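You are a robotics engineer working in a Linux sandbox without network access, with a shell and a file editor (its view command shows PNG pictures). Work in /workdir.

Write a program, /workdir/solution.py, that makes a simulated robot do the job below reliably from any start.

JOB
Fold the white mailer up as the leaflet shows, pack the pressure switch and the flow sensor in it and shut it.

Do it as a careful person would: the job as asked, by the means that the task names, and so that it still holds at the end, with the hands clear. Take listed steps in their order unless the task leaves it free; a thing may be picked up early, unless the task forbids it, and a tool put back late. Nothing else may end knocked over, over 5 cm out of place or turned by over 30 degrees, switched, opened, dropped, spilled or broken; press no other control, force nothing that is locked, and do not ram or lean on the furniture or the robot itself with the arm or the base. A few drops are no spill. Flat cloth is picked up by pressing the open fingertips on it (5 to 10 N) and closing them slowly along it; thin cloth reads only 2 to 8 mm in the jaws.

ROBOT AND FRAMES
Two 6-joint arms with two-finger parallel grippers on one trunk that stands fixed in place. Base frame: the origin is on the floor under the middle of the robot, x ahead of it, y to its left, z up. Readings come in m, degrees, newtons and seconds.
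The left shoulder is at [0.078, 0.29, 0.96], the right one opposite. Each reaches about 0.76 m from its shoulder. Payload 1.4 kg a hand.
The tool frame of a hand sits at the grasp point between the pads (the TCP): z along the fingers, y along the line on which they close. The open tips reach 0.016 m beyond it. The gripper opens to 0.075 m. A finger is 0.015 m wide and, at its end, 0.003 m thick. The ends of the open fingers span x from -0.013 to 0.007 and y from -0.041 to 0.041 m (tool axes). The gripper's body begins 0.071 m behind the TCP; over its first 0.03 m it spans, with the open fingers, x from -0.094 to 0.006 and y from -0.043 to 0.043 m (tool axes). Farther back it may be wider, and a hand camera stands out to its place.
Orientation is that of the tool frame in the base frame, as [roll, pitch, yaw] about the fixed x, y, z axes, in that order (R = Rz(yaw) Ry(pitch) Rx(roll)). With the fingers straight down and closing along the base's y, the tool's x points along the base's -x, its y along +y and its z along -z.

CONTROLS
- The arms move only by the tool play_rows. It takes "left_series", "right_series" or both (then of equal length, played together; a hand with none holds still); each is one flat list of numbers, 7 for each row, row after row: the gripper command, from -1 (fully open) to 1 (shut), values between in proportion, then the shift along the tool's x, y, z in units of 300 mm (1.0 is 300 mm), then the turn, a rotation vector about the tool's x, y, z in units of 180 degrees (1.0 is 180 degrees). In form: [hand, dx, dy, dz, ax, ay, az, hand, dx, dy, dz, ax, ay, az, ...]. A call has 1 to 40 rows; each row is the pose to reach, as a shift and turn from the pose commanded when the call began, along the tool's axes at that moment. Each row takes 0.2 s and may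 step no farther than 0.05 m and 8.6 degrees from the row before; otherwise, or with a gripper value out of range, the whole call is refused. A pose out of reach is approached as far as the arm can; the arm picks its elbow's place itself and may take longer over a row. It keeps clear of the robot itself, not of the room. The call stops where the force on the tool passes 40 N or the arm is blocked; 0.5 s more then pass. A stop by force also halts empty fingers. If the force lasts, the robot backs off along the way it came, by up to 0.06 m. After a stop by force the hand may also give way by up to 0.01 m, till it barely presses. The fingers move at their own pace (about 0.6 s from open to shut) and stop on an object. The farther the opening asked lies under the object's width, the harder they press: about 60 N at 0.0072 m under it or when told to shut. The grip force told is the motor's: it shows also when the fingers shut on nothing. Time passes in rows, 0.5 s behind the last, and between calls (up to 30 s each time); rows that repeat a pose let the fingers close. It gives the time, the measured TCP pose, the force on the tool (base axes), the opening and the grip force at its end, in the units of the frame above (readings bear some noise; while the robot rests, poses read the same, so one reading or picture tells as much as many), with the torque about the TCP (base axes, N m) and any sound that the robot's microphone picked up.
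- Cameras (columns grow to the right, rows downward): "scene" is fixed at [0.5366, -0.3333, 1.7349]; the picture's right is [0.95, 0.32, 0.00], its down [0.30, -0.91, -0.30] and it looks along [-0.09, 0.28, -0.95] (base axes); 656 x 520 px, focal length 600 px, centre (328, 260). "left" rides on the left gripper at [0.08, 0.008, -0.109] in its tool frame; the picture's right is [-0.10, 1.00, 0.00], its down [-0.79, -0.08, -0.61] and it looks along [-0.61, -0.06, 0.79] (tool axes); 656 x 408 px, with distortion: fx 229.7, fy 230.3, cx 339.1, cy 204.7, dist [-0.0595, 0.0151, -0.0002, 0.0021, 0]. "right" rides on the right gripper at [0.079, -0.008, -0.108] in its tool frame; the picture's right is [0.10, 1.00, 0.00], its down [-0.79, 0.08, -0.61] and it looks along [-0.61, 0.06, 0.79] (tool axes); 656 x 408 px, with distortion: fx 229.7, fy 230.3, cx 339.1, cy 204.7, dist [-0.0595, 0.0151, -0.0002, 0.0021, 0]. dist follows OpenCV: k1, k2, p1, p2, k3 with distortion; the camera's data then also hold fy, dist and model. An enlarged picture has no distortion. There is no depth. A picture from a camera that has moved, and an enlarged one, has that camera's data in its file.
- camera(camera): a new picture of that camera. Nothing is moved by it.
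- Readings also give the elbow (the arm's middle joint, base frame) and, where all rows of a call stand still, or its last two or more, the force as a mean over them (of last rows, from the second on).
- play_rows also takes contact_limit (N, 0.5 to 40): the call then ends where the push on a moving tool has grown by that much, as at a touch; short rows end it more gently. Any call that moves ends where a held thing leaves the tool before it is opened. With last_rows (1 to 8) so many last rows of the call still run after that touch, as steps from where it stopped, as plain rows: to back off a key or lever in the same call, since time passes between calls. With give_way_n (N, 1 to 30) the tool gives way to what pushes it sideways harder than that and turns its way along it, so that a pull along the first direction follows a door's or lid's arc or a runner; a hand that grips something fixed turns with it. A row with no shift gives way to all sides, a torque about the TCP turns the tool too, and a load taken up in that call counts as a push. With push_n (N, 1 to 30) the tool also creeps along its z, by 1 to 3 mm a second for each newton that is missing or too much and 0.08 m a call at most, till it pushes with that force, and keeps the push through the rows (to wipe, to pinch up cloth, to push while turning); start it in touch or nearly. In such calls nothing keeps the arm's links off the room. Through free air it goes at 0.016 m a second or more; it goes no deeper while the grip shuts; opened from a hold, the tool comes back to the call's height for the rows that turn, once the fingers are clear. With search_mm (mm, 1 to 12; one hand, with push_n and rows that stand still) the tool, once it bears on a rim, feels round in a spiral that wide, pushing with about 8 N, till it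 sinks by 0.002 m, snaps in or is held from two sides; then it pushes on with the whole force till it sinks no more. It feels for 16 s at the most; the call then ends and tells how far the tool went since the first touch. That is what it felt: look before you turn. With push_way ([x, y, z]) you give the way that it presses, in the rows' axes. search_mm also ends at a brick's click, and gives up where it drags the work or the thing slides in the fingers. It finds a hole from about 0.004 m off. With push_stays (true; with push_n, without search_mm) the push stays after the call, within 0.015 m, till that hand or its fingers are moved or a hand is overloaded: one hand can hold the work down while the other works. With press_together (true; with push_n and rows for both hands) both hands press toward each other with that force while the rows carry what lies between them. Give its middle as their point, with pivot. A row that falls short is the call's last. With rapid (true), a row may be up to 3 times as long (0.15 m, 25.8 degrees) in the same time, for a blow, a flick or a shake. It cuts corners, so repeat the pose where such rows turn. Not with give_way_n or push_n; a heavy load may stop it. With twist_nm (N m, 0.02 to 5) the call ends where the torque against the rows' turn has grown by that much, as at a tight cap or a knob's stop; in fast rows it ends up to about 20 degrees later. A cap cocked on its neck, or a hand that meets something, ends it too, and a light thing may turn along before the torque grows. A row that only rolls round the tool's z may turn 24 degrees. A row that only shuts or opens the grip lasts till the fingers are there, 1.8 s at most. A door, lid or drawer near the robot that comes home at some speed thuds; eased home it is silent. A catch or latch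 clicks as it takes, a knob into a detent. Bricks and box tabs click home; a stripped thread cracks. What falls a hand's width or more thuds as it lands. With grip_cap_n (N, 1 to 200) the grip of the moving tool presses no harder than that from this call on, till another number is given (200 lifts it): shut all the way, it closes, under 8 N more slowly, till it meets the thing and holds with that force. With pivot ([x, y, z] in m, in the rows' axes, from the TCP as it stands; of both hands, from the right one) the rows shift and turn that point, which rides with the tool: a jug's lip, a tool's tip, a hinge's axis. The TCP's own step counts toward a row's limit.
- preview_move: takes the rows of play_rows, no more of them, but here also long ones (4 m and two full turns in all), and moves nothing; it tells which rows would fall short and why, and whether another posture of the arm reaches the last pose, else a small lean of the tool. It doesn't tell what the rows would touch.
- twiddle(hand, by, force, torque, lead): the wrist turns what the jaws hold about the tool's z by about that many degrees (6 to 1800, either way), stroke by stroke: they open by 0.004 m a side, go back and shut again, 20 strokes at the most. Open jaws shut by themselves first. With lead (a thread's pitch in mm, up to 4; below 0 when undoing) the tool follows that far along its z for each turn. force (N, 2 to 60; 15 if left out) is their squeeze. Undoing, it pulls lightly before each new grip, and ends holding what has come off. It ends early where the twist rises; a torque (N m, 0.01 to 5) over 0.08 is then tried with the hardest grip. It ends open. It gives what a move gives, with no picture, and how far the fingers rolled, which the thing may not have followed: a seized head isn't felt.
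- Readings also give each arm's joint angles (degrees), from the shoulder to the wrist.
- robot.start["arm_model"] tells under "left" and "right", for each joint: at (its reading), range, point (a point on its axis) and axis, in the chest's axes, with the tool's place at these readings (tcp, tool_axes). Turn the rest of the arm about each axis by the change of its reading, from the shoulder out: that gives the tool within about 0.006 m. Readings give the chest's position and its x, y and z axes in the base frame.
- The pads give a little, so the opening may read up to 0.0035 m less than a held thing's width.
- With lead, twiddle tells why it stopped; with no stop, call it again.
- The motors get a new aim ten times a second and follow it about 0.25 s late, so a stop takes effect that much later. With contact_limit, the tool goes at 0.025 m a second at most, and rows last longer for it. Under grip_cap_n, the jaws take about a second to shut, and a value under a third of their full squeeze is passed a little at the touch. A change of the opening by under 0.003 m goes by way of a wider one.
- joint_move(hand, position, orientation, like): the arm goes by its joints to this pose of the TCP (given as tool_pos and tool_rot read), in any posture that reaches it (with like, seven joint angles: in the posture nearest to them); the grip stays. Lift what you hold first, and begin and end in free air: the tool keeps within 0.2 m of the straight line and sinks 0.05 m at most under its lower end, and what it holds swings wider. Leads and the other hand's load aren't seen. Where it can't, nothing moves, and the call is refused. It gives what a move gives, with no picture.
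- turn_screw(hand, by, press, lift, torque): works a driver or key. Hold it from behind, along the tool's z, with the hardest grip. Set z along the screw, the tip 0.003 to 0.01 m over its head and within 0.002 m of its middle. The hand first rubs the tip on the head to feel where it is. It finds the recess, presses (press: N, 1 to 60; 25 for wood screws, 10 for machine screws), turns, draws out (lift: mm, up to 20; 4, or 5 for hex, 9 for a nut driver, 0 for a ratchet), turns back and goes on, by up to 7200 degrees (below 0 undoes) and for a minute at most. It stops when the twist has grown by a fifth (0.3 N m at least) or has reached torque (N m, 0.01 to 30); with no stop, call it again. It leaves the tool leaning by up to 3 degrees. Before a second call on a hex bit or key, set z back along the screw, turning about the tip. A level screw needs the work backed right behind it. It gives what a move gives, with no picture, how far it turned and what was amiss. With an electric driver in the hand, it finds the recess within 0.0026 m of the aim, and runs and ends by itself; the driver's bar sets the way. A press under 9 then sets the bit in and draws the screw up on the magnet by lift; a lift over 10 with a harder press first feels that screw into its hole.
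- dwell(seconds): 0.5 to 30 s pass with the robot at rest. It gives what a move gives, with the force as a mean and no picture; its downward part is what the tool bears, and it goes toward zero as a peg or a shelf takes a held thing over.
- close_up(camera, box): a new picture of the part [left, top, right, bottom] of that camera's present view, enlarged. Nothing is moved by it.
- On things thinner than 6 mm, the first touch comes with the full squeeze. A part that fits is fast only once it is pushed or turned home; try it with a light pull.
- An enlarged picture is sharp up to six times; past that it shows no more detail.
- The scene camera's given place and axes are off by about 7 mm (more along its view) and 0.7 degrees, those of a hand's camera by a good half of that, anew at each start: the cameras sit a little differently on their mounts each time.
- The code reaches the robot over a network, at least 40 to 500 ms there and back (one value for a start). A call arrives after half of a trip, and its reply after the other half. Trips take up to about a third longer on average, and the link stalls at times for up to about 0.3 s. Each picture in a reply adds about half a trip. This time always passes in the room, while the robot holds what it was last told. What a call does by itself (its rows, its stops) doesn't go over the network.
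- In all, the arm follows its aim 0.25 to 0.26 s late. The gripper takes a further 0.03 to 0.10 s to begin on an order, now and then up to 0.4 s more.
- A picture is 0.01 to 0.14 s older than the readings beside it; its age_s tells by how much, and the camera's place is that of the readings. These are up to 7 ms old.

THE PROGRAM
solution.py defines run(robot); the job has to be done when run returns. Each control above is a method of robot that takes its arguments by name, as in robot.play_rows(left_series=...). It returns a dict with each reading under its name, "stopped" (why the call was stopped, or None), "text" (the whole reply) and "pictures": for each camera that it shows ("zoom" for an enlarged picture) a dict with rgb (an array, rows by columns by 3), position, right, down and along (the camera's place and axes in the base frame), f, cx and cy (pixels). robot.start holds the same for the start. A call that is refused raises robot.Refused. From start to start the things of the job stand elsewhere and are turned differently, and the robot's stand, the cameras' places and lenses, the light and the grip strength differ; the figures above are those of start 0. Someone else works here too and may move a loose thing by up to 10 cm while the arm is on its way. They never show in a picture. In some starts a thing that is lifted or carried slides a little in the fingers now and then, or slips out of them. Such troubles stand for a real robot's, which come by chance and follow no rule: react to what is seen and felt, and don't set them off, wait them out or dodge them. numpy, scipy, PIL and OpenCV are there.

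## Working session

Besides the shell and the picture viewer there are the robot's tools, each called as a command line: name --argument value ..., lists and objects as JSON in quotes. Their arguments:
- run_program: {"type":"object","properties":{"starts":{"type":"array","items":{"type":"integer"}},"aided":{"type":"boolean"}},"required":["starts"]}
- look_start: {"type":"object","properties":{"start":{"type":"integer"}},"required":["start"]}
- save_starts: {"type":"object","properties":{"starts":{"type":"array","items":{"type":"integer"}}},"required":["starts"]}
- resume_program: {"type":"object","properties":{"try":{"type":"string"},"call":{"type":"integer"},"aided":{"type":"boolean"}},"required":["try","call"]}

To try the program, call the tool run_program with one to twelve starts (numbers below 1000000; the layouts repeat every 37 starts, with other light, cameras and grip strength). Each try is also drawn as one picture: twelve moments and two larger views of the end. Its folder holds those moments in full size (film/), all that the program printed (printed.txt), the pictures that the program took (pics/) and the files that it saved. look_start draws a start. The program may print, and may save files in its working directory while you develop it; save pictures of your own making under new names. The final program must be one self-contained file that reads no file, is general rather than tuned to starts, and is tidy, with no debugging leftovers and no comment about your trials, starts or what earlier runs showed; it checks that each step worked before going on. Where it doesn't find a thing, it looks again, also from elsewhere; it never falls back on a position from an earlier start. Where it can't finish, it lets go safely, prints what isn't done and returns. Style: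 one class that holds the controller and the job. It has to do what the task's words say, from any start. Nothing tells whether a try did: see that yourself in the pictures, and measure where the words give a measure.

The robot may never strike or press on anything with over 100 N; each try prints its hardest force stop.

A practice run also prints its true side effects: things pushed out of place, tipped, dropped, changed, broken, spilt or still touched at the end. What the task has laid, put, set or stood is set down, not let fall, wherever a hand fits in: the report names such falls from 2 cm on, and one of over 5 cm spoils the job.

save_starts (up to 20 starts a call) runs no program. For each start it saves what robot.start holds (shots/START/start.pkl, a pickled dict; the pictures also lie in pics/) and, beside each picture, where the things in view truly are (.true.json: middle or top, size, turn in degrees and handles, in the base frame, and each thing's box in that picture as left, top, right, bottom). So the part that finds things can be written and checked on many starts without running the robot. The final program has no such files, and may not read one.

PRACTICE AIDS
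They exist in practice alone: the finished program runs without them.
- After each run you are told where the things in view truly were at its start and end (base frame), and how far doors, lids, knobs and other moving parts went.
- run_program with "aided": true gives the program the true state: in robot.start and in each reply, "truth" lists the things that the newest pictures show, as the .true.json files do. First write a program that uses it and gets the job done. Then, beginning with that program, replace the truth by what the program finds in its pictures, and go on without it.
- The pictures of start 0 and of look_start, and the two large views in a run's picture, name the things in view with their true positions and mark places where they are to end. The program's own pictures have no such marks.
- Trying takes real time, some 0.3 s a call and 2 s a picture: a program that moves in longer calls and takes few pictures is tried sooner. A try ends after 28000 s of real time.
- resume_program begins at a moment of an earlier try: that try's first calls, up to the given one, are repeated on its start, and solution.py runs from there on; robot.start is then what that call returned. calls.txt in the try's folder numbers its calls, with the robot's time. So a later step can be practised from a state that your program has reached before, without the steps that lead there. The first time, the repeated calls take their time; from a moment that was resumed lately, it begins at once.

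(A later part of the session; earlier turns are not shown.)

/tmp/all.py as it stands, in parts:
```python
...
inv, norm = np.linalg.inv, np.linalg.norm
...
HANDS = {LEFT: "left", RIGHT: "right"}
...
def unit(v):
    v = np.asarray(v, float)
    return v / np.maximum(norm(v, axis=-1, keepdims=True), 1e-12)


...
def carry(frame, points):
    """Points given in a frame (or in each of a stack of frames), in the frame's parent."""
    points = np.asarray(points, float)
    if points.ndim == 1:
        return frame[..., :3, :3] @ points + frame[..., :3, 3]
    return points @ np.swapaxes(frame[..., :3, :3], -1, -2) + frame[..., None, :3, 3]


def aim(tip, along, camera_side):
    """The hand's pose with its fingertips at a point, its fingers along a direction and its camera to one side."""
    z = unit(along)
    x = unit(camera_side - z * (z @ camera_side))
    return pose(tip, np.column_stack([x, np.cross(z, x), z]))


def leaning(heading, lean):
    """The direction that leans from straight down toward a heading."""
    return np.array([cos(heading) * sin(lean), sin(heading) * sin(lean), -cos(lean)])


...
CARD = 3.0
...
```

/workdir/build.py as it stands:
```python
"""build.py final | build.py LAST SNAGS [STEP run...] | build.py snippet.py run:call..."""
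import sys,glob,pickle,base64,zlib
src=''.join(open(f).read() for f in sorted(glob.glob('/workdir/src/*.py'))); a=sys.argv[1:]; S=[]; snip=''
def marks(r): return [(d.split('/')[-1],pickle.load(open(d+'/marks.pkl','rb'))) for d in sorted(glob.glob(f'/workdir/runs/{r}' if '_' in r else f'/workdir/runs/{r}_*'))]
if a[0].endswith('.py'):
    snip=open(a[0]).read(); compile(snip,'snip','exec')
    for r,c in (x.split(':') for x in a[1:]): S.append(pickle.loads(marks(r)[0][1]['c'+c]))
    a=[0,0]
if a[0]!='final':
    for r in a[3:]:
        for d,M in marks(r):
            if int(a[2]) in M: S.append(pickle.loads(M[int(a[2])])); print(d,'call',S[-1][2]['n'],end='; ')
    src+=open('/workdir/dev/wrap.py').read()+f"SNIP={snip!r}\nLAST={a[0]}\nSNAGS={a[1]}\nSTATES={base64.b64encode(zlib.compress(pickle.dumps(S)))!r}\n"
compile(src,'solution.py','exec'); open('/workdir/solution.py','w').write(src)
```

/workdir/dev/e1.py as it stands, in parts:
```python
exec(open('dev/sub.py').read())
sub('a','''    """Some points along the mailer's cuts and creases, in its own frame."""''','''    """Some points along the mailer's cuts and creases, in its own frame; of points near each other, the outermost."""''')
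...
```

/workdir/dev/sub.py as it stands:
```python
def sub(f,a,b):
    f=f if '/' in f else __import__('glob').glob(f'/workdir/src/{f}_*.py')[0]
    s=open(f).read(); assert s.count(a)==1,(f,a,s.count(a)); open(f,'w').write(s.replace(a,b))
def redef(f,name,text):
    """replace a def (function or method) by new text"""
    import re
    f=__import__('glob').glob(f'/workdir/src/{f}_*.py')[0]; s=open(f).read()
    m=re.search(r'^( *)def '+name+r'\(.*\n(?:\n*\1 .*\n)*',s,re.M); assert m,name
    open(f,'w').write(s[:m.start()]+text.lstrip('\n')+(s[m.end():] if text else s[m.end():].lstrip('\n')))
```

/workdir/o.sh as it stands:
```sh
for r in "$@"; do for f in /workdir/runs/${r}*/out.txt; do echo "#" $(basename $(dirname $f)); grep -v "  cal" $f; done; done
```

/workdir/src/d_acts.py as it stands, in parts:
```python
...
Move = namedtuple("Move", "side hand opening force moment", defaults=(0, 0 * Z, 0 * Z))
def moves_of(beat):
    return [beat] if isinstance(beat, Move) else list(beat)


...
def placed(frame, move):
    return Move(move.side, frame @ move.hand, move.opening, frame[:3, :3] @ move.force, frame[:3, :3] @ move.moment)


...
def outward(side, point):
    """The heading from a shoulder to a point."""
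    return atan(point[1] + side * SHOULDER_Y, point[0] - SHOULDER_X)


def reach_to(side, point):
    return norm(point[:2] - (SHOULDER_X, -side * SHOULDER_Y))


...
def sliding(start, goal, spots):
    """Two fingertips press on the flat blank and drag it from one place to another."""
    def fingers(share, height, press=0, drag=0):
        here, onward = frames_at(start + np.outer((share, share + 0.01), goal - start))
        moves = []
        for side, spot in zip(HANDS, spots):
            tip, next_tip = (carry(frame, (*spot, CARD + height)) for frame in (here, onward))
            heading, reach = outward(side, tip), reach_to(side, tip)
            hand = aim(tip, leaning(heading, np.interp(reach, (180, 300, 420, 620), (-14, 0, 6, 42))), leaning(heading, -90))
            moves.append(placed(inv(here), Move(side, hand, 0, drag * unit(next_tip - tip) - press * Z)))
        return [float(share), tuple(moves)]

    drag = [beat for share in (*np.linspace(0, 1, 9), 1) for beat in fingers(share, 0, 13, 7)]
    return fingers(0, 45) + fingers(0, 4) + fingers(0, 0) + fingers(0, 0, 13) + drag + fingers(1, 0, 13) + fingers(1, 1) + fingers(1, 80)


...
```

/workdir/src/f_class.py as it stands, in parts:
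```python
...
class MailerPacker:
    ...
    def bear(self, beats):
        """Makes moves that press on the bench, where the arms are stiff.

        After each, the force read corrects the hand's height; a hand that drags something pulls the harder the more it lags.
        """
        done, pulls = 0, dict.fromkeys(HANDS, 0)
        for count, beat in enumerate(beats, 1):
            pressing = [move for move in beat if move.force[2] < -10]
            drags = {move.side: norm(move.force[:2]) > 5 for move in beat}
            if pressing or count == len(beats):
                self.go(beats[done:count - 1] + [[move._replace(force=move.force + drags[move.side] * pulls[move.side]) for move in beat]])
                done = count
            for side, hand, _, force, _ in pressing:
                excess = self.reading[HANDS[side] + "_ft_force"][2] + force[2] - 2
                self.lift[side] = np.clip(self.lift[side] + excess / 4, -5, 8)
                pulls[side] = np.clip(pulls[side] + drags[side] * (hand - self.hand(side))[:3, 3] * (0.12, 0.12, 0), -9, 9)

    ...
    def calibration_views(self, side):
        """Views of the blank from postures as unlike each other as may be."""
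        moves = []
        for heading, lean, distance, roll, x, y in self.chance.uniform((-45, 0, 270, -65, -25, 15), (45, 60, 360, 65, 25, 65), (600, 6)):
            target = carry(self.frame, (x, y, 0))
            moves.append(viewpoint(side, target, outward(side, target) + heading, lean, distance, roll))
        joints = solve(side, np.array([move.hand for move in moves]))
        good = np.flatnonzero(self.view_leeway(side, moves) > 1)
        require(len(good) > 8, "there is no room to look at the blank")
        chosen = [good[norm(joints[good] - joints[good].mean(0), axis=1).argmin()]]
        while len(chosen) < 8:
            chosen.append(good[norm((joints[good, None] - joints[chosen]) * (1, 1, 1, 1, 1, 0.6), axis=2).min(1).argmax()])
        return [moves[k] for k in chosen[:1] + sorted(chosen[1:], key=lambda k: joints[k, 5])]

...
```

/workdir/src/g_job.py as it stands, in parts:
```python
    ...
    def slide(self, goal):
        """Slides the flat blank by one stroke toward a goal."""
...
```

```bash
cd /workdir; sh o.sh 133 | cut -c1-170
```

```text
# 133_start94
   station 460,112,-30 1.4 from 487,100,-16
   L lag[ 1. -1. -1.] ask[0. 0.] F[-1.  0. 16.] R lag[ 3.  2. -0.] ask[0. 0.] F[-6. -5. 21.]
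   L lag[-1. -2. -2.] ask[7. 1.] F[-9. -0. 16.] R lag[ 8. -0. -0.] ask[-6.  3.] F[ 2. -4. 21.]
   L lag[ 1. -1. -2.] ask[ 7. -0.] F[-6.  0. 16.] R lag[ 4.  1. -1.] ask[-6.  3.] F[ 3. -4. 17.]
   L lag[ 2.  0. -2.] ask[ 7. -1.] F[-3.  0. 17.] R lag[-0.  2. -1.] ask[-5.  3.] F[ 4. -4. 14.]
   L lag[ 3.  1. -2.] ask[ 7. -2.] F[-7.  1. 17.] R lag[-4.  3. -1.] ask[-5.  3.] F[ 5. -3. 13.]
   L lag[ 4.  2. -2.] ask[ 7. -3.] F[-4.  2. 17.] R lag[-7.  5. -1.] ask[-6.  4.] F[ 6. -6. 13.]
   L lag[ 1.  1. -2.] ask[ 7. -3.] F[-5.  1. 14.] R lag[-6.  2. -1.] ask[-6.  4.] F[ 6. -5. 14.]
   L lag[ 1.  1. -2.] ask[ 7. -4.] F[-5.  3. 15.] R lag[-6.  1. -1.] ask[-7.  4.] F[ 6. -4. 11.]
   L lag[ 1.  0. -2.] ask[ 7. -4.] F[-4.  3. 13.] R lag[-5.  1. -0.] ask[-8.  5.] F[ 5. -5. 13.]
   L lag[ 0. -0. -2.] ask[ 6. -5.] F[-6.  4. 14.] R lag[-6.  0.  0.] ask[-8.  5.] F[ 7. -7. 14.]
   L lag[-0.  0. -2.] ask[ 6. -5.] F[-5.  5. 15.] R lag[-6.  0.  0.] ask[-9.  5.] F[ 7. -5. 15.]
   L lag[ 2. -2. -1.] ask[0. 0.] F[ 1.  0. 16.] R lag[-9.  1. -1.] ask[0. 0.] F[ 1. -2. 12.]
65 slide: L(-0 165 83)-1+1-1 o0.0 F2 ^1.8 R(-0 -20 83)+1+0-2 o0.0 F2 ^-0.5 box(18, 3, 8, 0)
   station 460,112,-30 1.4 from 479,105,-22
   L lag[ 1. -1. -1.] ask[0. 0.] F[-2.  1. 17.] R lag[ 1.  2. -1.] ask[0. 0.] F[-4. -4. 18.]
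   L lag[-0.  3. -2.] ask[ 5. -5.] F[-7.  2. 15.] R lag[4. 2. 0.] ask[-7.  2.] F[ 1. -5. 18.]
   L lag[ 0.  3. -2.] ask[ 4. -5.] F[-1.  2. 15.] R lag[ 2.  2. -0.] ask[-6.  3.] F[ 4. -5. 16.]
   L lag[ 1.  3. -2.] ask[ 3. -5.] F[-2.  4. 14.] R lag[-1.  2. -1.] ask[-6.  3.] F[ 3. -7. 15.]
   L lag[ 1.  2. -1.] ask[ 3. -5.] F[-4.  4. 16.] R lag[-3.  3. -1.] ask[-6.  3.] F[ 6. -5. 16.]
   L lag[ 2.  2. -1.] ask[ 2. -5.] F[-4.  5. 16.] R lag[-5.  3. -1.] ask[-6.  4.] F[ 7. -6. 15.]
   L lag[ 2.  1. -1.] ask[ 2. -5.] F[ 0.  5. 16.] R lag[-7.  4. -1.] ask[-7.  4.] F[ 8. -5. 13.]
   L lag[ 2.  1. -1.] ask[ 2. -5.] F[-3.  4. 16.] R lag[-8.  4. -1.] ask[-8.  5.] F[ 8. -5. 14.]
   L lag[ 3.  0. -1.] ask[ 1. -5.] F[ 0.  4. 16.] R lag[-6.  2. -0.] ask[-9.  5.] F[ 9. -4. 13.]
   L lag[ 3. -0. -1.] ask[ 1. -5.] F[-3.  4. 16.] R lag[-4.  2. -0.] ask[-9.  5.] F[ 8. -4. 14.]
   L lag[ 3. -1. -1.] ask[ 2. -5.] F[-1.  4. 17.] R lag[-4.  2. -0.] ask[-10.   5.] F[ 8. -6. 15.]
   L lag[ 3. -3. -2.] ask[0. 0.] F[-2.  1. 14.] R lag[-8.  2. -1.] ask[0. 0.] F[-0. -4. 15.]
86 slide: L(-0 165 83)+0+0-1 o0.0 F1 ^2.1 R(-0 -20 83)+1+0-3 o0.0 F2 ^0.3 box(13, 2, 6, 0)
   station 460,112,-30 1.4 from 473,106,-24
   L lag[ 0. -1. -1.] ask[0. 0.] F[ 2. -1. 18.] R lag[ 1.  2. -1.] ask[0. 0.] F[-5. -4. 20.]
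   L lag[-1.  2. -2.] ask[ 6. -3.] F[-3.  0. 15.] R lag[ 5.  2. -1.] ask[-6.  3.] F[ 3. -3. 17.]
   L lag[-1.  2. -2.] ask[ 6. -3.] F[-4.  1. 17.] R lag[ 3.  2. -1.] ask[-6.  3.] F[ 1. -7. 15.]
   L lag[-0.  2. -2.] ask[ 6. -3.] F[-6.  2. 15.] R lag[ 1.  2. -1.] ask[-5.  3.] F[ 2. -6. 16.]
   L lag[-0.  2. -2.] ask[ 5. -4.] F[-3.  2. 16.] R lag[-1.  3. -1.] ask[-5.  4.] F[ 3. -6. 16.]
   L lag[ 0.  2. -2.] ask[ 5. -4.] F[-6.  2. 15.] R lag[-2.  3. -1.] ask[-5.  4.] F[ 5. -6. 14.]
   L lag[ 1.  1. -1.] ask[ 4. -4.] F[-4.  3. 15.] R lag[-4.  3. -1.] ask[-6.  4.] F[ 7. -5. 14.]
   L lag[ 1.  1. -2.] ask[ 4. -4.] F[-0.  4. 18.] R lag[-5.  4. -1.] ask[-6.  5.] F[ 5. -8. 14.]
   L lag[ 2.  1. -2.] ask[ 4. -5.] F[-1.  3. 17.] R lag[-6.  4. -1.] ask[-7.  5.] F[ 8. -5. 14.]
   L lag[ 2.  0. -2.] ask[ 3. -5.] F[-5.  5. 14.] R lag[-7.  4. -0.] ask[-8.  6.] F[ 5. -9. 15.]
   L lag[ 2.  0. -2.] ask[ 3. -5.] F[-1.  4. 14.] R lag[-6.  4. -0.] ask[-8.  6.] F[ 7. -7. 14.]
   L lag[ 2. -3. -1.] ask[0. 0.] F[-1.  1. 16.] R lag[-10.   5.  -1.] ask[0. 0.] F[ 0. -2. 16.]
107 slide: L(-0 165 83)-1+1+0 o0.0 F2 ^2.4 R(-0 -20 83)+2-1-2 o0.0 F2 ^1.3 box(10, 2, 6, 0)
   station 460,112,-30 1.4 from 471,108,-25
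   L lag[ 2. -1. -1.] ask[0. 0.] F[-3. -0. 17.] R lag[ 1.  3. -1.] ask[0. 0.] F[-3. -3. 21.]
   L lag[ 1.  3. -1.] ask[ 5. -4.] F[-8.  2. 17.] R lag[ 6.  1. -0.] ask[-7.  3.] F[ 3. -3. 19.]
   L lag[ 1.  2. -2.] ask[ 5. -4.] F[-3.  2. 16.] R lag[ 4.  1. -0.] ask[-6.  3.] F[ 4. -3. 17.]
   L lag[ 2.  2. -2.] ask[ 5. -4.] F[-7.  3. 16.] R lag[ 3.  2. -1.] ask[-5.  3.] F[ 2. -5. 16.]
   L lag[ 2.  2. -2.] ask[ 5. -4.] F[-5.  4. 15.] R lag[ 0.  1. -1.] ask[-5.  3.] F[ 4. -4. 15.]
   L lag[ 2.  1. -2.] ask[ 5. -4.] F[-3.  4. 16.] R lag[-1.  2. -1.] ask[-5.  3.] F[ 5. -4. 15.]
   L lag[ 3.  1. -2.] ask[ 5. -5.] F[-2.  4. 17.] R lag[-2.  2. -1.] ask[-5.  3.] F[ 6. -4. 14.]
   L lag[ 3.  0. -2.] ask[ 5. -5.] F[-6.  5. 15.] R lag[-3.  2. -1.] ask[-5.  4.] F[ 6. -3. 12.]
   L lag[ 3. -0. -2.] ask[ 5. -5.] F[-6.  3. 15.] R lag[-4.  3. -1.] ask[-6.  4.] F[ 7. -5. 15.]
   L lag[ 3. -1. -2.] ask[ 5. -5.] F[-6.  4. 14.] R lag[-5.  3. -1.] ask[-6.  4.] F[ 7. -5. 14.]
   L lag[ 3. -1. -2.] ask[ 6. -5.] F[-3.  4. 15.] R lag[-5.  3. -1.] ask[-7.  5.] F[ 6. -4. 14.]
   L lag[ 4. -3. -1.] ask[0. 0.] F[ 2.  0. 17.] R lag[-8.  4. -1.] ask[0. 0.] F[-0. -3. 12.]
128 slide: L(-0 165 83)+0-1+0 o0.0 F1 ^2.4 R(-0 -20 83)+1-1-3 o0.0 F1 ^1.3 box(10, 1, 5, 0)
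   station 460,112,-30 1.4 from 470,108,-25
   L lag[ 1. -0. -0.] ask[0. 0.] F[-2. -1. 17.] R lag[ 2.  2. -1.] ask[0. 0.] F[-2. -3. 20.]
   L lag[-1.  3. -2.] ask[ 6. -4.] F[-1.  3. 16.] R lag[ 5.  2. -0.] ask[-6.  3.] F[ 3. -4. 20.]
   L lag[-0.  2. -2.] ask[ 5. -4.] F[-3.  2. 17.] R lag[ 4.  2. -1.] ask[-6.  3.] F[ 1. -5. 16.]
   L lag[ 0.  2. -2.] ask[ 5. -4.] F[-2.  3. 15.] R lag[ 2.  1. -1.] ask[-5.  3.] F[ 4. -4. 17.]
   L lag[ 1.  2. -2.] ask[ 5. -4.] F[-2.  4. 18.] R lag[ 1.  2. -1.] ask[-5.  3.] F[ 3. -4. 16.]
   L lag[ 1.  2. -2.] ask[ 5. -4.] F[-6.  4. 14.] R lag[-0.  2. -1.] ask[-5.  4.] F[ 4. -5. 14.]
   L lag[ 2.  1. -2.] ask[ 4. -4.] F[-6.  4. 15.] R lag[-2.  2. -1.] ask[-5.  4.] F[ 3. -7. 14.]
   L lag[ 2.  1. -2.] ask[ 4. -4.] F[-5.  4. 14.] R lag[-3.  3. -1.] ask[-5.  4.] F[ 6. -3. 13.]
   L lag[ 2.  1. -2.] ask[ 4. -4.] F[-2.  5. 14.] R lag[-4.  3. -1.] ask[-6.  4.] F[ 6. -5. 14.]
   L lag[ 2. -0. -2.] ask[ 4. -5.] F[-4.  4. 16.] R lag[-5.  4. -1.] ask[-6.  5.] F[ 9. -4. 13.]
   L lag[ 2. -0. -2.] ask[ 4. -5.] F[-3.  3. 17.] R lag[-5.  3. -1.] ask[-7.  5.] F[ 6. -7. 12.]
   L lag[ 3. -2. -1.] ask[0. 0.] F[ 0.  1. 15.] R lag[-8.  4. -1.] ask[0. 0.] F[-1. -4. 15.]
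149 slide: L(-0 165 83)-1+1-1 o0.0 F3 ^2.2 R(-0 -20 83)+2-1-2 o0.0 F2 ^1.1 box(9, 2, 5, 0)
   station 460,112,-30 1.4 from 471,108,-25
   L lag[ 2. -0. -1.] ask[0. 0.] F[ 1.  0. 17.] R lag[ 1.  3. -1.] ask[0. 0.] F[-5. -6. 19.]
   L lag[ 1.  4. -2.] ask[ 4. -6.] F[-1.  4. 18.] R lag[5. 1. 0.] ask[-6.  3.] F[ 3. -4. 20.]
   L lag[ 1.  4. -2.] ask[ 4. -5.] F[-5.  5. 13.] R lag[ 3.  2. -0.] ask[-6.  3.] F[ 4. -5. 18.]
   L lag[ 1.  3. -2.] ask[ 4. -5.] F[-1.  2. 15.] R lag[ 2.  2. -1.] ask[-6.  3.] F[ 5. -4. 17.]
   L lag[ 2.  3. -2.] ask[ 3. -5.] F[-5.  3. 17.] R lag[ 1.  2. -1.] ask[-5.  3.] F[ 2. -7. 14.]
   L lag[ 2.  2. -2.] ask[ 3. -5.] F[-5.  4. 15.] R lag[-1.  2. -1.] ask[-5.  3.] F[ 3. -7. 14.]
   L lag[ 2.  2. -2.] ask[ 3. -5.] F[-5.  4. 14.] R lag[-2.  2. -1.] ask[-5.  4.] F[ 5. -5. 15.]
   L lag[ 2.  1. -2.] ask[ 3. -5.] F[-5.  5. 16.] R lag[-3.  3. -1.] ask[-6.  4.] F[ 2. -7. 14.]
   L lag[ 3.  1. -2.] ask[ 3. -5.] F[-4.  5. 16.] R lag[-4.  3. -1.] ask[-6.  4.] F[ 8. -5. 14.]
   L lag[ 3.  0. -2.] ask[ 3. -5.] F[-5.  5. 15.] R lag[-5.  3. -1.] ask[-6.  5.] F[ 6. -5. 14.]
   L lag[ 3.  0. -2.] ask[ 4. -5.] F[-2.  4. 16.] R lag[-5.  3. -1.] ask[-7.  5.] F[ 7. -5. 14.]
   L lag[ 4. -2. -1.] ask[0. 0.] F[ 2. -0. 16.] R lag[-8.  4. -1.] ask[0. 0.] F[ 0. -4. 12.]
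170 slide: L(-0 165 83)-1+0+1 o0.0 F2 ^1.9 R(-0 -20 83)+3-1-3 o0.0 F1 ^1.0 box(8, 2, 5, 0)
   station 460,112,-30 1.4 from 470,108,-26
   L lag[ 1. -0. -1.] ask[0. 0.] F[ 0. -0. 18.] R lag[ 0.  2. -1.] ask[0. 0.] F[-1. -2. 19.]
   L lag[ 0.  4. -2.] ask[ 4. -6.] F[-3.  4. 18.] R lag[4. 2. 0.] ask[-7.  2.] F[ 4. -4. 18.]
   L lag[ 1.  4. -2.] ask[ 4. -5.] F[-6.  3. 15.] R lag[ 3.  2. -0.] ask[-6.  3.] F[ 0. -7. 19.]
   L lag[ 1.  3. -2.] ask[ 4. -5.] F[-5.  4. 16.] R lag[ 1.  2. -0.] ask[-6.  3.] F[ 2. -5. 16.]
   L lag[ 1.  3. -2.] ask[ 3. -5.] F[-5.  3. 14.] R lag[ 0.  2. -1.] ask[-6.  3.] F[ 3. -6. 15.]
   L lag[ 1.  2. -2.] ask[ 3. -5.] F[-2.  3. 16.] R lag[-1.  2. -1.] ask[-6.  3.] F[ 5. -4. 15.]
   L lag[ 1.  2. -2.] ask[ 3. -4.] F[-1.  4. 17.] R lag[-2.  2. -1.] ask[-6.  3.] F[ 5. -5. 14.]
   L lag[ 2.  1. -2.] ask[ 3. -4.] F[-4.  4. 14.] R lag[-3.  2. -1.] ask[-6.  4.] F[ 6. -5. 16.]
   L lag[ 2.  0. -2.] ask[ 3. -4.] F[-5.  4. 14.] R lag[-4.  3. -1.] ask[-6.  4.] F[ 8. -4. 14.]
   L lag[ 2. -0. -2.] ask[ 3. -4.] F[-1.  3. 15.] R lag[-6.  2. -1.] ask[-7.  4.] F[ 8. -4. 14.]
   L lag[ 2. -0. -2.] ask[ 3. -4.] F[-5.  3. 13.] R lag[-5.  2. -0.] ask[-8.  5.] F[ 5. -6. 13.]
   L lag[ 3. -2. -1.] ask[0. 0.] F[ 0.  1. 18.] R lag[-8.  3. -1.] ask[0. 0.] F[ 0. -3. 13.]
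191 slide: L(-0 165 83)-1+1-0 o0.0 F1 ^1.8 R(-0 -20 83)+1-1-1 o0.0 F2 ^1.3 box(7, 2, 4, 0)
   station 460,112,-30 1.4 from 469,110,-26
   L lag[ 3. -0. -1.] ask[0. 0.] F[ 1. -1. 18.] R lag[ 1.  3. -1.] ask[0. 0.] F[-2. -3. 20.]
   L lag[ 2.  4. -1.] ask[ 3. -6.] F[-4.  4. 16.] R lag[5. 2. 1.] ask[-7.  2.] F[ 3. -4. 20.]
   L lag[ 2.  3. -1.] ask[ 3. -6.] F[-6.  5. 17.] R lag[4. 2. 0.] ask[-6.  2.] F[ 3. -3. 18.]
   L lag[ 2.  3. -2.] ask[ 3. -6.] F[-4.  3. 16.] R lag[ 2.  2. -0.] ask[-6.  2.] F[ 3. -5. 15.]
   L lag[ 2.  2. -2.] ask[ 3. -5.] F[-4.  5. 14.] R lag[ 1.  2. -1.] ask[-5.  3.] F[ 3. -5. 15.]
   L lag[ 2.  2. -2.] ask[ 3. -5.] F[-2.  4. 15.] R lag[-0.  2. -1.] ask[-5.  3.] F[ 2. -6. 15.]
   L lag[ 3.  1. -2.] ask[ 3. -5.] F[-4.  4. 14.] R lag[-1.  2. -1.] ask[-5.  3.] F[ 4. -4. 16.]
   L lag[ 3.  1. -1.] ask[ 3. -5.] F[-1.  5. 17.] R lag[-2.  2. -1.] ask[-5.  3.] F[ 3. -5. 13.]
   L lag[ 3.  0. -2.] ask[ 4. -5.] F[-5.  4. 15.] R lag[-3.  2. -1.] ask[-6.  3.] F[ 7. -4. 13.]
   L lag[ 3. -0. -2.] ask[ 4. -5.] F[-3.  4. 16.] R lag[-4.  2. -1.] ask[-6.  4.] F[ 5. -6. 13.]
   L lag[ 3. -0. -2.] ask[ 4. -5.] F[-4.  5. 15.] R lag[-4.  2. -1.] ask[-7.  4.] F[ 5. -5. 13.]
   L lag[ 4. -3. -1.] ask[0. 0.] F[ 1.  1. 18.] R lag[-7.  3. -2.] ask[0. 0.] F[-0. -3. 13.]
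212 slide: L(-0 165 83)-1-0+1 o0.0 F1 ^2.6 R(-0 -20 83)+2-0-3 o0.0 F2 ^0.9 box(7, 2, 4, 0)
   station 460,112,-30 1.4 from 469,109,-26
   L lag[ 3.  0. -1.] ask[0. 0.] F[-2. -0. 16.] R lag[ 1.  2. -1.] ask[0. 0.] F[-2. -2. 18.]
   L lag[8. 2. 1.] ask[-6. -3.] F[ 5.  1. 18.] R lag[-2.  4. -2.] ask[ 6. -4.] F[-5.  1. 17.]
   L lag[4. 2. 0.] ask[-5. -3.] F[ 3.  2. 16.] R lag[ 3.  1. -1.] ask[ 5. -3.] F[-6.  2. 18.]
   L lag[ 2.  2. -0.] ask[-4. -3.] F[ 3.  3. 15.] R lag[ 7. -3. -2.] ask[ 6. -3.] F[-8.  4. 18.]
   L lag[ 0.  1. -1.] ask[-4. -4.] F[ 4.  2. 16.] R lag[ 8. -4. -2.] ask[ 7. -4.] F[-9.  2. 16.]
   L lag[-1.  1. -1.] ask[-3. -4.] F[ 2.  3. 12.] R lag[ 3. -2. -2.] ask[ 8. -4.] F[-8.  3. 15.]
   L lag[-3.  0. -1.] ask[-3. -4.] F[ 4.  3. 14.] R lag[ 2. -1. -2.] ask[ 8. -4.] F[-9.  2. 15.]
   L lag[-4.  0. -1.] ask[-3. -4.] F[ 3.  4. 14.] R lag[-3.  2. -2.] ask[ 8. -4.] F[-8.  1. 13.]
   L lag[-5. -1. -1.] ask[-3. -4.] F[ 2.  5. 14.] R lag[-2.  2. -3.] ask[ 8. -4.] F[-9.  1. 14.]
   L lag[-6. -2. -0.] ask[-4. -5.] F[ 5.  4. 16.] R lag[-1.  1. -3.] ask[ 8. -4.] F[-8.  2. 13.]
   L lag[-6. -2. -1.] ask[-5. -5.] F[ 6.  5. 13.] R lag[-1.  1. -2.] ask[ 8. -4.] F[-10.  -0.  17.]
   L lag[-8. -4. -1.] ask[0. 0.] F[-1.  0. 14.] R lag[ 2. -1. -1.] ask[0. 0.] F[-4. -2. 16.]
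233 slide: L(-0 165 83)-0+1-2 o0.0 F1 ^-0.6 R(0 -20 83)-2+0-1 o0.0 F3 ^2.5 box(-21, 11, -11, 0)
   L lag[ 2. -1. -0.] ask[0. 0.] F[-1.  0. 17.] R lag[ 2.  2. -1.] ask[0. 0.] F[-4. -3. 22.]
   L lag[8. 1. 1.] ask[-7. -0.] F[ 6. -1. 17.] R lag[7. 3. 1.] ask[-7. -0.] F[ 2. -1. 19.]
   L lag[ 4. -0.  1.] ask[-6.  0.] F[ 4. -1. 17.] R lag[ 4.  2. -0.] ask[-6.  0.] F[ 3. -3. 17.]
   L lag[ 2. -0.  0.] ask[-6.  0.] F[ 6.  0. 15.] R lag[ 1.  1. -0.] ask[-6.  1.] F[ 4. -2. 16.]
   L lag[-0. -0.  1.] ask[-5. -0.] F[ 6.  0. 14.] R lag[-1.  1. -1.] ask[-6.  1.] F[ 6. -2. 14.]
   L lag[-1. -0.  1.] ask[-5. -0.] F[ 6.  0. 15.] R lag[-2.  0. -1.] ask[-6.  1.] F[ 4. -2. 12.]
   L lag[-4. -1. -0.] ask[-5. -0.] F[ 4. -1. 15.] R lag[-3. -0. -1.] ask[-6.  1.] F[ 6. -2. 13.]
   L lag[-3. -1. -0.] ask[-6. -0.] F[ 6. -0. 13.] R lag[-3. -1. -1.] ask[-6.  1.] F[ 6. -1. 14.]
   L lag[-2. -2.  0.] ask[-6. -0.] F[ 6.  2. 14.] R lag[-3. -1. -1.] ask[-7.  1.] F[ 6. -1. 14.]
   L lag[-1. -2.  1.] ask[-7. -0.] F[ 8. -0. 14.] R lag[-3. -1. -0.] ask[-7.  0.] F[ 7.  0. 14.]
   L lag[-1. -2.  1.] ask[-7. -1.] F[ 6.  2. 15.] R lag[-2. -1.  0.] ask[-8.  0.] F[ 6.  1. 14.]
   L lag[-5. -2. -1.] ask[0. 0.] F[ 3.  1. 15.] R lag[-6. -2. -1.] ask[0. 0.] F[-2. -2. 15.]
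254 slide: L(0 165 83)-1+1-2 o0.0 F1 ^0.4 R(0 -20 83)+1-1-1 o0.0 F1 ^1.2 box(8, 5, 1, 0)
== end t=304 cpu=39
```

```bash
cd /workdir && cat > /tmp/e.py <<'E'
exec(open('dev/sub.py').read())
sub('d','''    """Two fingertips press on the flat blank and drag it from one place to another."""
''','''    """Two fingertips press on the flat blank and drag it from one place to another; the one that it turns about presses less."""
''')
sub('d','''        moves = []
        for side, spot in zip(HANDS, spots):
            tip, next_tip = (carry(frame, (*spot, CARD + height)) for frame in (here, onward))
            heading, reach = outward(side, tip), reach_to(side, tip)
            hand = aim(tip, leaning(heading, np.interp(reach, (180, 300, 420, 620), (-14, 0, 6, 42))), leaning(heading, -90))
            moves.append(placed(inv(here), Move(side, hand, 0, drag * unit(next_tip - tip) - press * Z)))
''','''        tips, next_tips = (carry(frame, np.column_stack([spots, [CARD + height] * 2])) for frame in (here, onward))
        moves, ways = [], (next_tips - tips) / norm(next_tips - tips, axis=1).mean()
        for side, tip, way in zip(HANDS, tips, ways):
            heading, lean = outward(side, tip), np.interp(reach_to(side, tip), (180, 300, 420, 620), (-14, 0, 6, 42))
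            force = np.clip(norm(way), 0.5, 1.2) * (drag * unit(way) - press * Z)
            hand = aim(tip + force * (0.7, 0.7, 0), leaning(heading, lean), leaning(heading, -90))
            moves.append(placed(inv(here), Move(side, hand, 0, force)))
''')
sub('f',"if move.force[2] < -10]","if move.force[2] < -5]")
sub('f',"norm(move.force[:2]) > 5 for","norm(move.force[:2]) > 2 for")
E
python3 /tmp/e.py
cat > x.py <<'E'
realgo=p.go; N=[0]
def go(beats,**k):
    realgo(beats,**k); ms=moves_of(beats[-1])
    if ms[0].force[2]<-5:
        N[0]+=1
        if N[0]%3==2: say('  ',*['%s lag%s ask%s F%s'%('LR'[m.side>0],(m.hand-p.hand(m.side))[:2,3].round(),m.force.round(),np.round(p.reading[HANDS[m.side]+'_ft_force'])) for m in ms])
p.go=go
p.slide(np.array([460,112,-30.]))
p.slide(np.array([460,112,-30.]))
say(p.place)
p.slide(p.place+(40,-30,20))
E
python3 build.py x.py 132_start94:47
```

```text
(no output)
```

resume_program --try "132_start94" --call 47 --aided true

```text
start 94: the program ran to its end; ended at 152 s after 63 calls; force stops 0; side effects: none; picture: runs/134_start94/film.png
truly, at the start (base frame, m): white mailer middle [0.482, 0.092, 0.741], turned -17.0 degrees; pressure switch middle [0.738, -0.186, 0.754], turned 65.0 degrees; white mailer inside top [0.483, 0.096, 0.743], turned -17.0 degrees; flow sensor middle [0.66, -0.141, 0.754], turned 55.0 degrees; white mailer left inner wall middle [0.317, 0.142, 0.741], turned to -0.0 degrees (shut 90.0, open 0.0); white mailer left wall top middle [0.346, 0.133, 0.741], turned to -0.0 degrees (shut 90.0, open 0.0); white mailer left outer wall middle [0.375, 0.124, 0.741], turned to -0.0 degrees (shut 90.0, open 0.0); white mailer left front ear middle [0.361, 0.048, 0.741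], turned to -0.0 degrees (shut 90.0, open 0.0); white mailer left back ear middle [0.406, 0.196, 0.741], turned to 0.0 degrees (shut 90.0, open 0.0); white mailer front wall middle [0.459, 0.017, 0.741], turned to 0.0 degrees (shut 90.0, open 0.0); white mailer left lid wing middle [0.439, 0.269, 0.741], turned to 0.0 degrees (shut 90.0, open 0.0); white mailer back wall middle [0.505, 0.168, 0.741], turned to -0.0 degrees (shut 90.0, open 0.0); white mailer lid middle [0.527, 0.242, 0.741], turned to -0.0 degrees (shut 90.0, open 0.0); white mailer right front ear middle [0.557, -0.012, 0.741], turned to -0.0 degrees (shut 90.0, open 0.0); white mailer right outer wall middle [0.588, 0.06, 0.741], turned to -0.0 degrees (shut 90.0, open 0.0); white mailer right back ear middle [0.602, 0.136, 0.741], turned to 0.0 degrees (shut 90.0, open 0.0)
truly, at the end (base frame, m): white mailer middle [0.491, 0.08, 0.742], turned -14.0 degrees; pressure switch middle [0.738, -0.186, 0.754], turned 65.0 degrees; white mailer inside top [0.491, 0.084, 0.743], turned -14.0 degrees; flow sensor middle [0.66, -0.141, 0.754], turned 55.0 degrees; white mailer lid middle [0.528, 0.232, 0.741], turned to 0.0 degrees (shut 90.0, open 0.0); white mailer front wall middle [0.472, 0.004, 0.742], turned to 0.4 degrees (shut 90.0, open 0.0); white mailer tuck flap middle [0.545, 0.303, 0.742], turned to 0.4 degrees (shut 90.0, open 0.0); white mailer left lid wing middle [0.439, 0.254, 0.742], turned to 0.4 degrees (shut 90.0, open 0.0); white mailer back wall middle [0.509, 0.157, 0.742], turned to -0.0 degrees (shut 90.0, open 0.0); white mailer right lid wing middle [0.617, 0.211, 0.742], turned to 0.3 degrees (shut 90.0, open 0.0); white mailer right front ear middle [0.571, -0.02, 0.742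], turned to 0.1 degrees (shut 90.0, open 0.0); white mailer right outer wall middle [0.598, 0.054, 0.742], turned to 0.1 degrees (shut 90.0, open 0.0); white mailer left front ear middle [0.373, 0.029, 0.742], turned to 0.4 degrees (shut 90.0, open 0.0); white mailer left outer wall middle [0.383, 0.106, 0.742], turned to 0.2 degrees (shut 90.0, open 0.0); white mailer left back ear middle [0.41, 0.18, 0.742], turned to 0.5 degrees (shut 90.0, open 0.0); white mailer right wall top middle [0.628, 0.046, 0.742], turned to -0.0 degrees (shut 90.0, open 0.0)
truly, parts that move: white mailer left inner wall turns from 90 (shut) to 0 (open) degrees: -0 at the start, -0 to -0 on the way, -0 at the end; white mailer left wall top turns from 90 (shut) to 0 (open) degrees: -0 at the start, -0 to -0 on the way, -0 at the end; white mailer left outer wall turns from 90 (shut) to 0 (open) degrees: -0 at the start, -0 to 0.3 on the way, 0.2 at the end; white mailer left front ear turns from 90 (shut) to 0 (open) degrees: -0 at the start, -0 to 0.4 on the way, 0.4 at the end; white mailer left back ear turns from 90 (shut) to 0 (open) degrees: 0 at the start, 0 to 0.5 on the way, 0.5 at the end; white mailer front wall turns from 90 (shut) to 0 (open) degrees: 0 at the start, 0 to 0.4 on the way, 0.4 at the end; white mailer left lid wing turns from 90 (shut) to 0 (open) degrees: 0 at the start, 0 to 0.4 on the way, 0.4 at the end; white mailer back wall turns from 90 (shut) to 0 (open) degrees: -0 at the start, -0 to -0 on the way, -0 at the end
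```

```bash
cd /workdir; sh o.sh 134 | cut -c1-170; cat src/a_geo.py | head -60
```

```text
# 134_start94
   L lag[ 2. -1.] ask[ 3.  0. -6.] F[-2.  0. 12.] R lag[5. 3.] ask[ -8.   3. -16.] F[ 4. -6. 21.]
   L lag[ 3. -1.] ask[ 4. -1. -6.] F[-4.  1. 11.] R lag[-4.  2.] ask[ -7.   4. -16.] F[ 6. -5. 15.]
   L lag[-2. -0.] ask[ 3. -2. -6.] F[-6.  2.  8.] R lag[-4. -1.] ask[ -9.   5. -16.] F[ 6. -6. 15.]
   L lag[-1. -2.] ask[ 2. -3. -6.] F[0. 3. 9.] R lag[-5.  1.] ask[-10.   5. -16.] F[ 8. -7. 18.]
65 slide: L(-0 165 83)-1+2+0 o0.0 F2 ^2.6 R(-0 -20 83)+1+0-3 o0.0 F2 ^-1.0 box(13, 5, 8, 0)
   L lag[1. 0.] ask[ 2. -3. -7.] F[-4.  2. 10.] R lag[2. 3.] ask[ -8.   2. -16.] F[ 4. -4. 18.]
   L lag[ 2. -1.] ask[ 2. -3. -7.] F[-2.  4. 10.] R lag[-4.  3.] ask[ -8.   3. -16.] F[ 7. -4. 17.]
   L lag[ 2. -3.] ask[ 3. -5. -8.] F[-1.  4. 10.] R lag[-4.  2.] ask[-10.   4. -16.] F[ 8. -4. 16.]
   L lag[ 2. -2.] ask[ 3. -6. -8.] F[-1.  5. 12.] R lag[-1.  0.] ask[-11.   4. -16.] F[ 8. -6. 18.]
86 slide: L(-0 165 83)-0+1+0 o0.0 F3 ^1.8 R(-0 -20 83)-0+0-2 o0.0 F1 ^0.4 box(5, 2, 3, 0)
[467.04723274 110.46589735 -26.82975491]
   L lag[0. 1.] ask[-3. -1. -6.] F[ 5.  0. 10.] R lag[2. 2.] ask[  7.  -5. -16.] F[-9.  2. 20.]
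   L lag[-4. -1.] ask[-3. -2. -6.] F[4. 2. 8.] R lag[2. 0.] ask[  9.  -5. -16.] F[-7.  2. 15.]
   L lag[-3. -1.] ask[-5. -4. -8.] F[ 4.  3. 11.] R lag[-2.  2.] ask[  9.  -5. -16.] F[-10.  -1.  16.]
   L lag[-1. -0.] ask[-5. -5. -9.] F[ 6.  5. 11.] R lag[-2.  2.] ask[  8.  -4. -16.] F[-8.  0. 19.]
107 slide: L(0 165 83)-1+0-1 o0.0 F3 ^1.3 R(0 -20 83)+1-2-0 o0.0 F1 ^2.9 box(-12, 6, -6, 0)
== end t=152 cpu=4
"""Folds the white mailer, packs the pressure switch and the flow sensor in it and shuts it.

Lengths are in mm and angles in degrees. The world frame is the robot's base frame raised to the bench top.
The mailer's frame lies on the bench under the middle of its floor: u to its right, v toward its lid, z up.
"""
import contextlib
import itertools
import re
from collections import namedtuple
from functools import partial

import cv2
import numpy as np
from scipy.ndimage import gaussian_filter1d, map_coordinates
from scipy.optimize import least_squares
from scipy.spatial import ConvexHull, cKDTree
from scipy.spatial.transform import Rotation

inv, norm = np.linalg.inv, np.linalg.norm
X, Y, Z = np.eye(3)
LEFT, SCENE, RIGHT = -1, 0, 1
HANDS = {LEFT: "left", RIGHT: "right"}
CAMERAS = {**HANDS, SCENE: "scene"}


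# ---------------------------------------------------------------- poses

def cos(degrees):
    return np.cos(np.radians(degrees))


def sin(degrees):
    return np.sin(np.radians(degrees))


def atan(y, x):
    return np.degrees(np.arctan2(y, x))


def wrap(degrees):
    return (degrees + 180) % 360 - 180


def unit(v):
    v = np.asarray(v, float)
    return v / np.maximum(norm(v, axis=-1, keepdims=True), 1e-12)


def pose(position=(0, 0, 0), rotation=np.eye(3)):
    position, rotation = np.asarray(position), np.asarray(rotation)
    out = np.zeros(np.broadcast_shapes(position.shape[:-1], rotation.shape[:-2]) + (4, 4))
    out[..., :3, :3], out[..., :3, 3], out[..., 3, 3] = rotation, position, 1
    return out


def turn(axis, degrees, about=(0, 0, 0)):
    """The motion that turns round an axis through a point; degrees may be an array."""
    a, b, c = axis
    cross = np.array([[0, -c, b], [c, 0, -a], [-b, a, 0]])
    degrees = np.asarray(degrees, float)[..., None, None]
```

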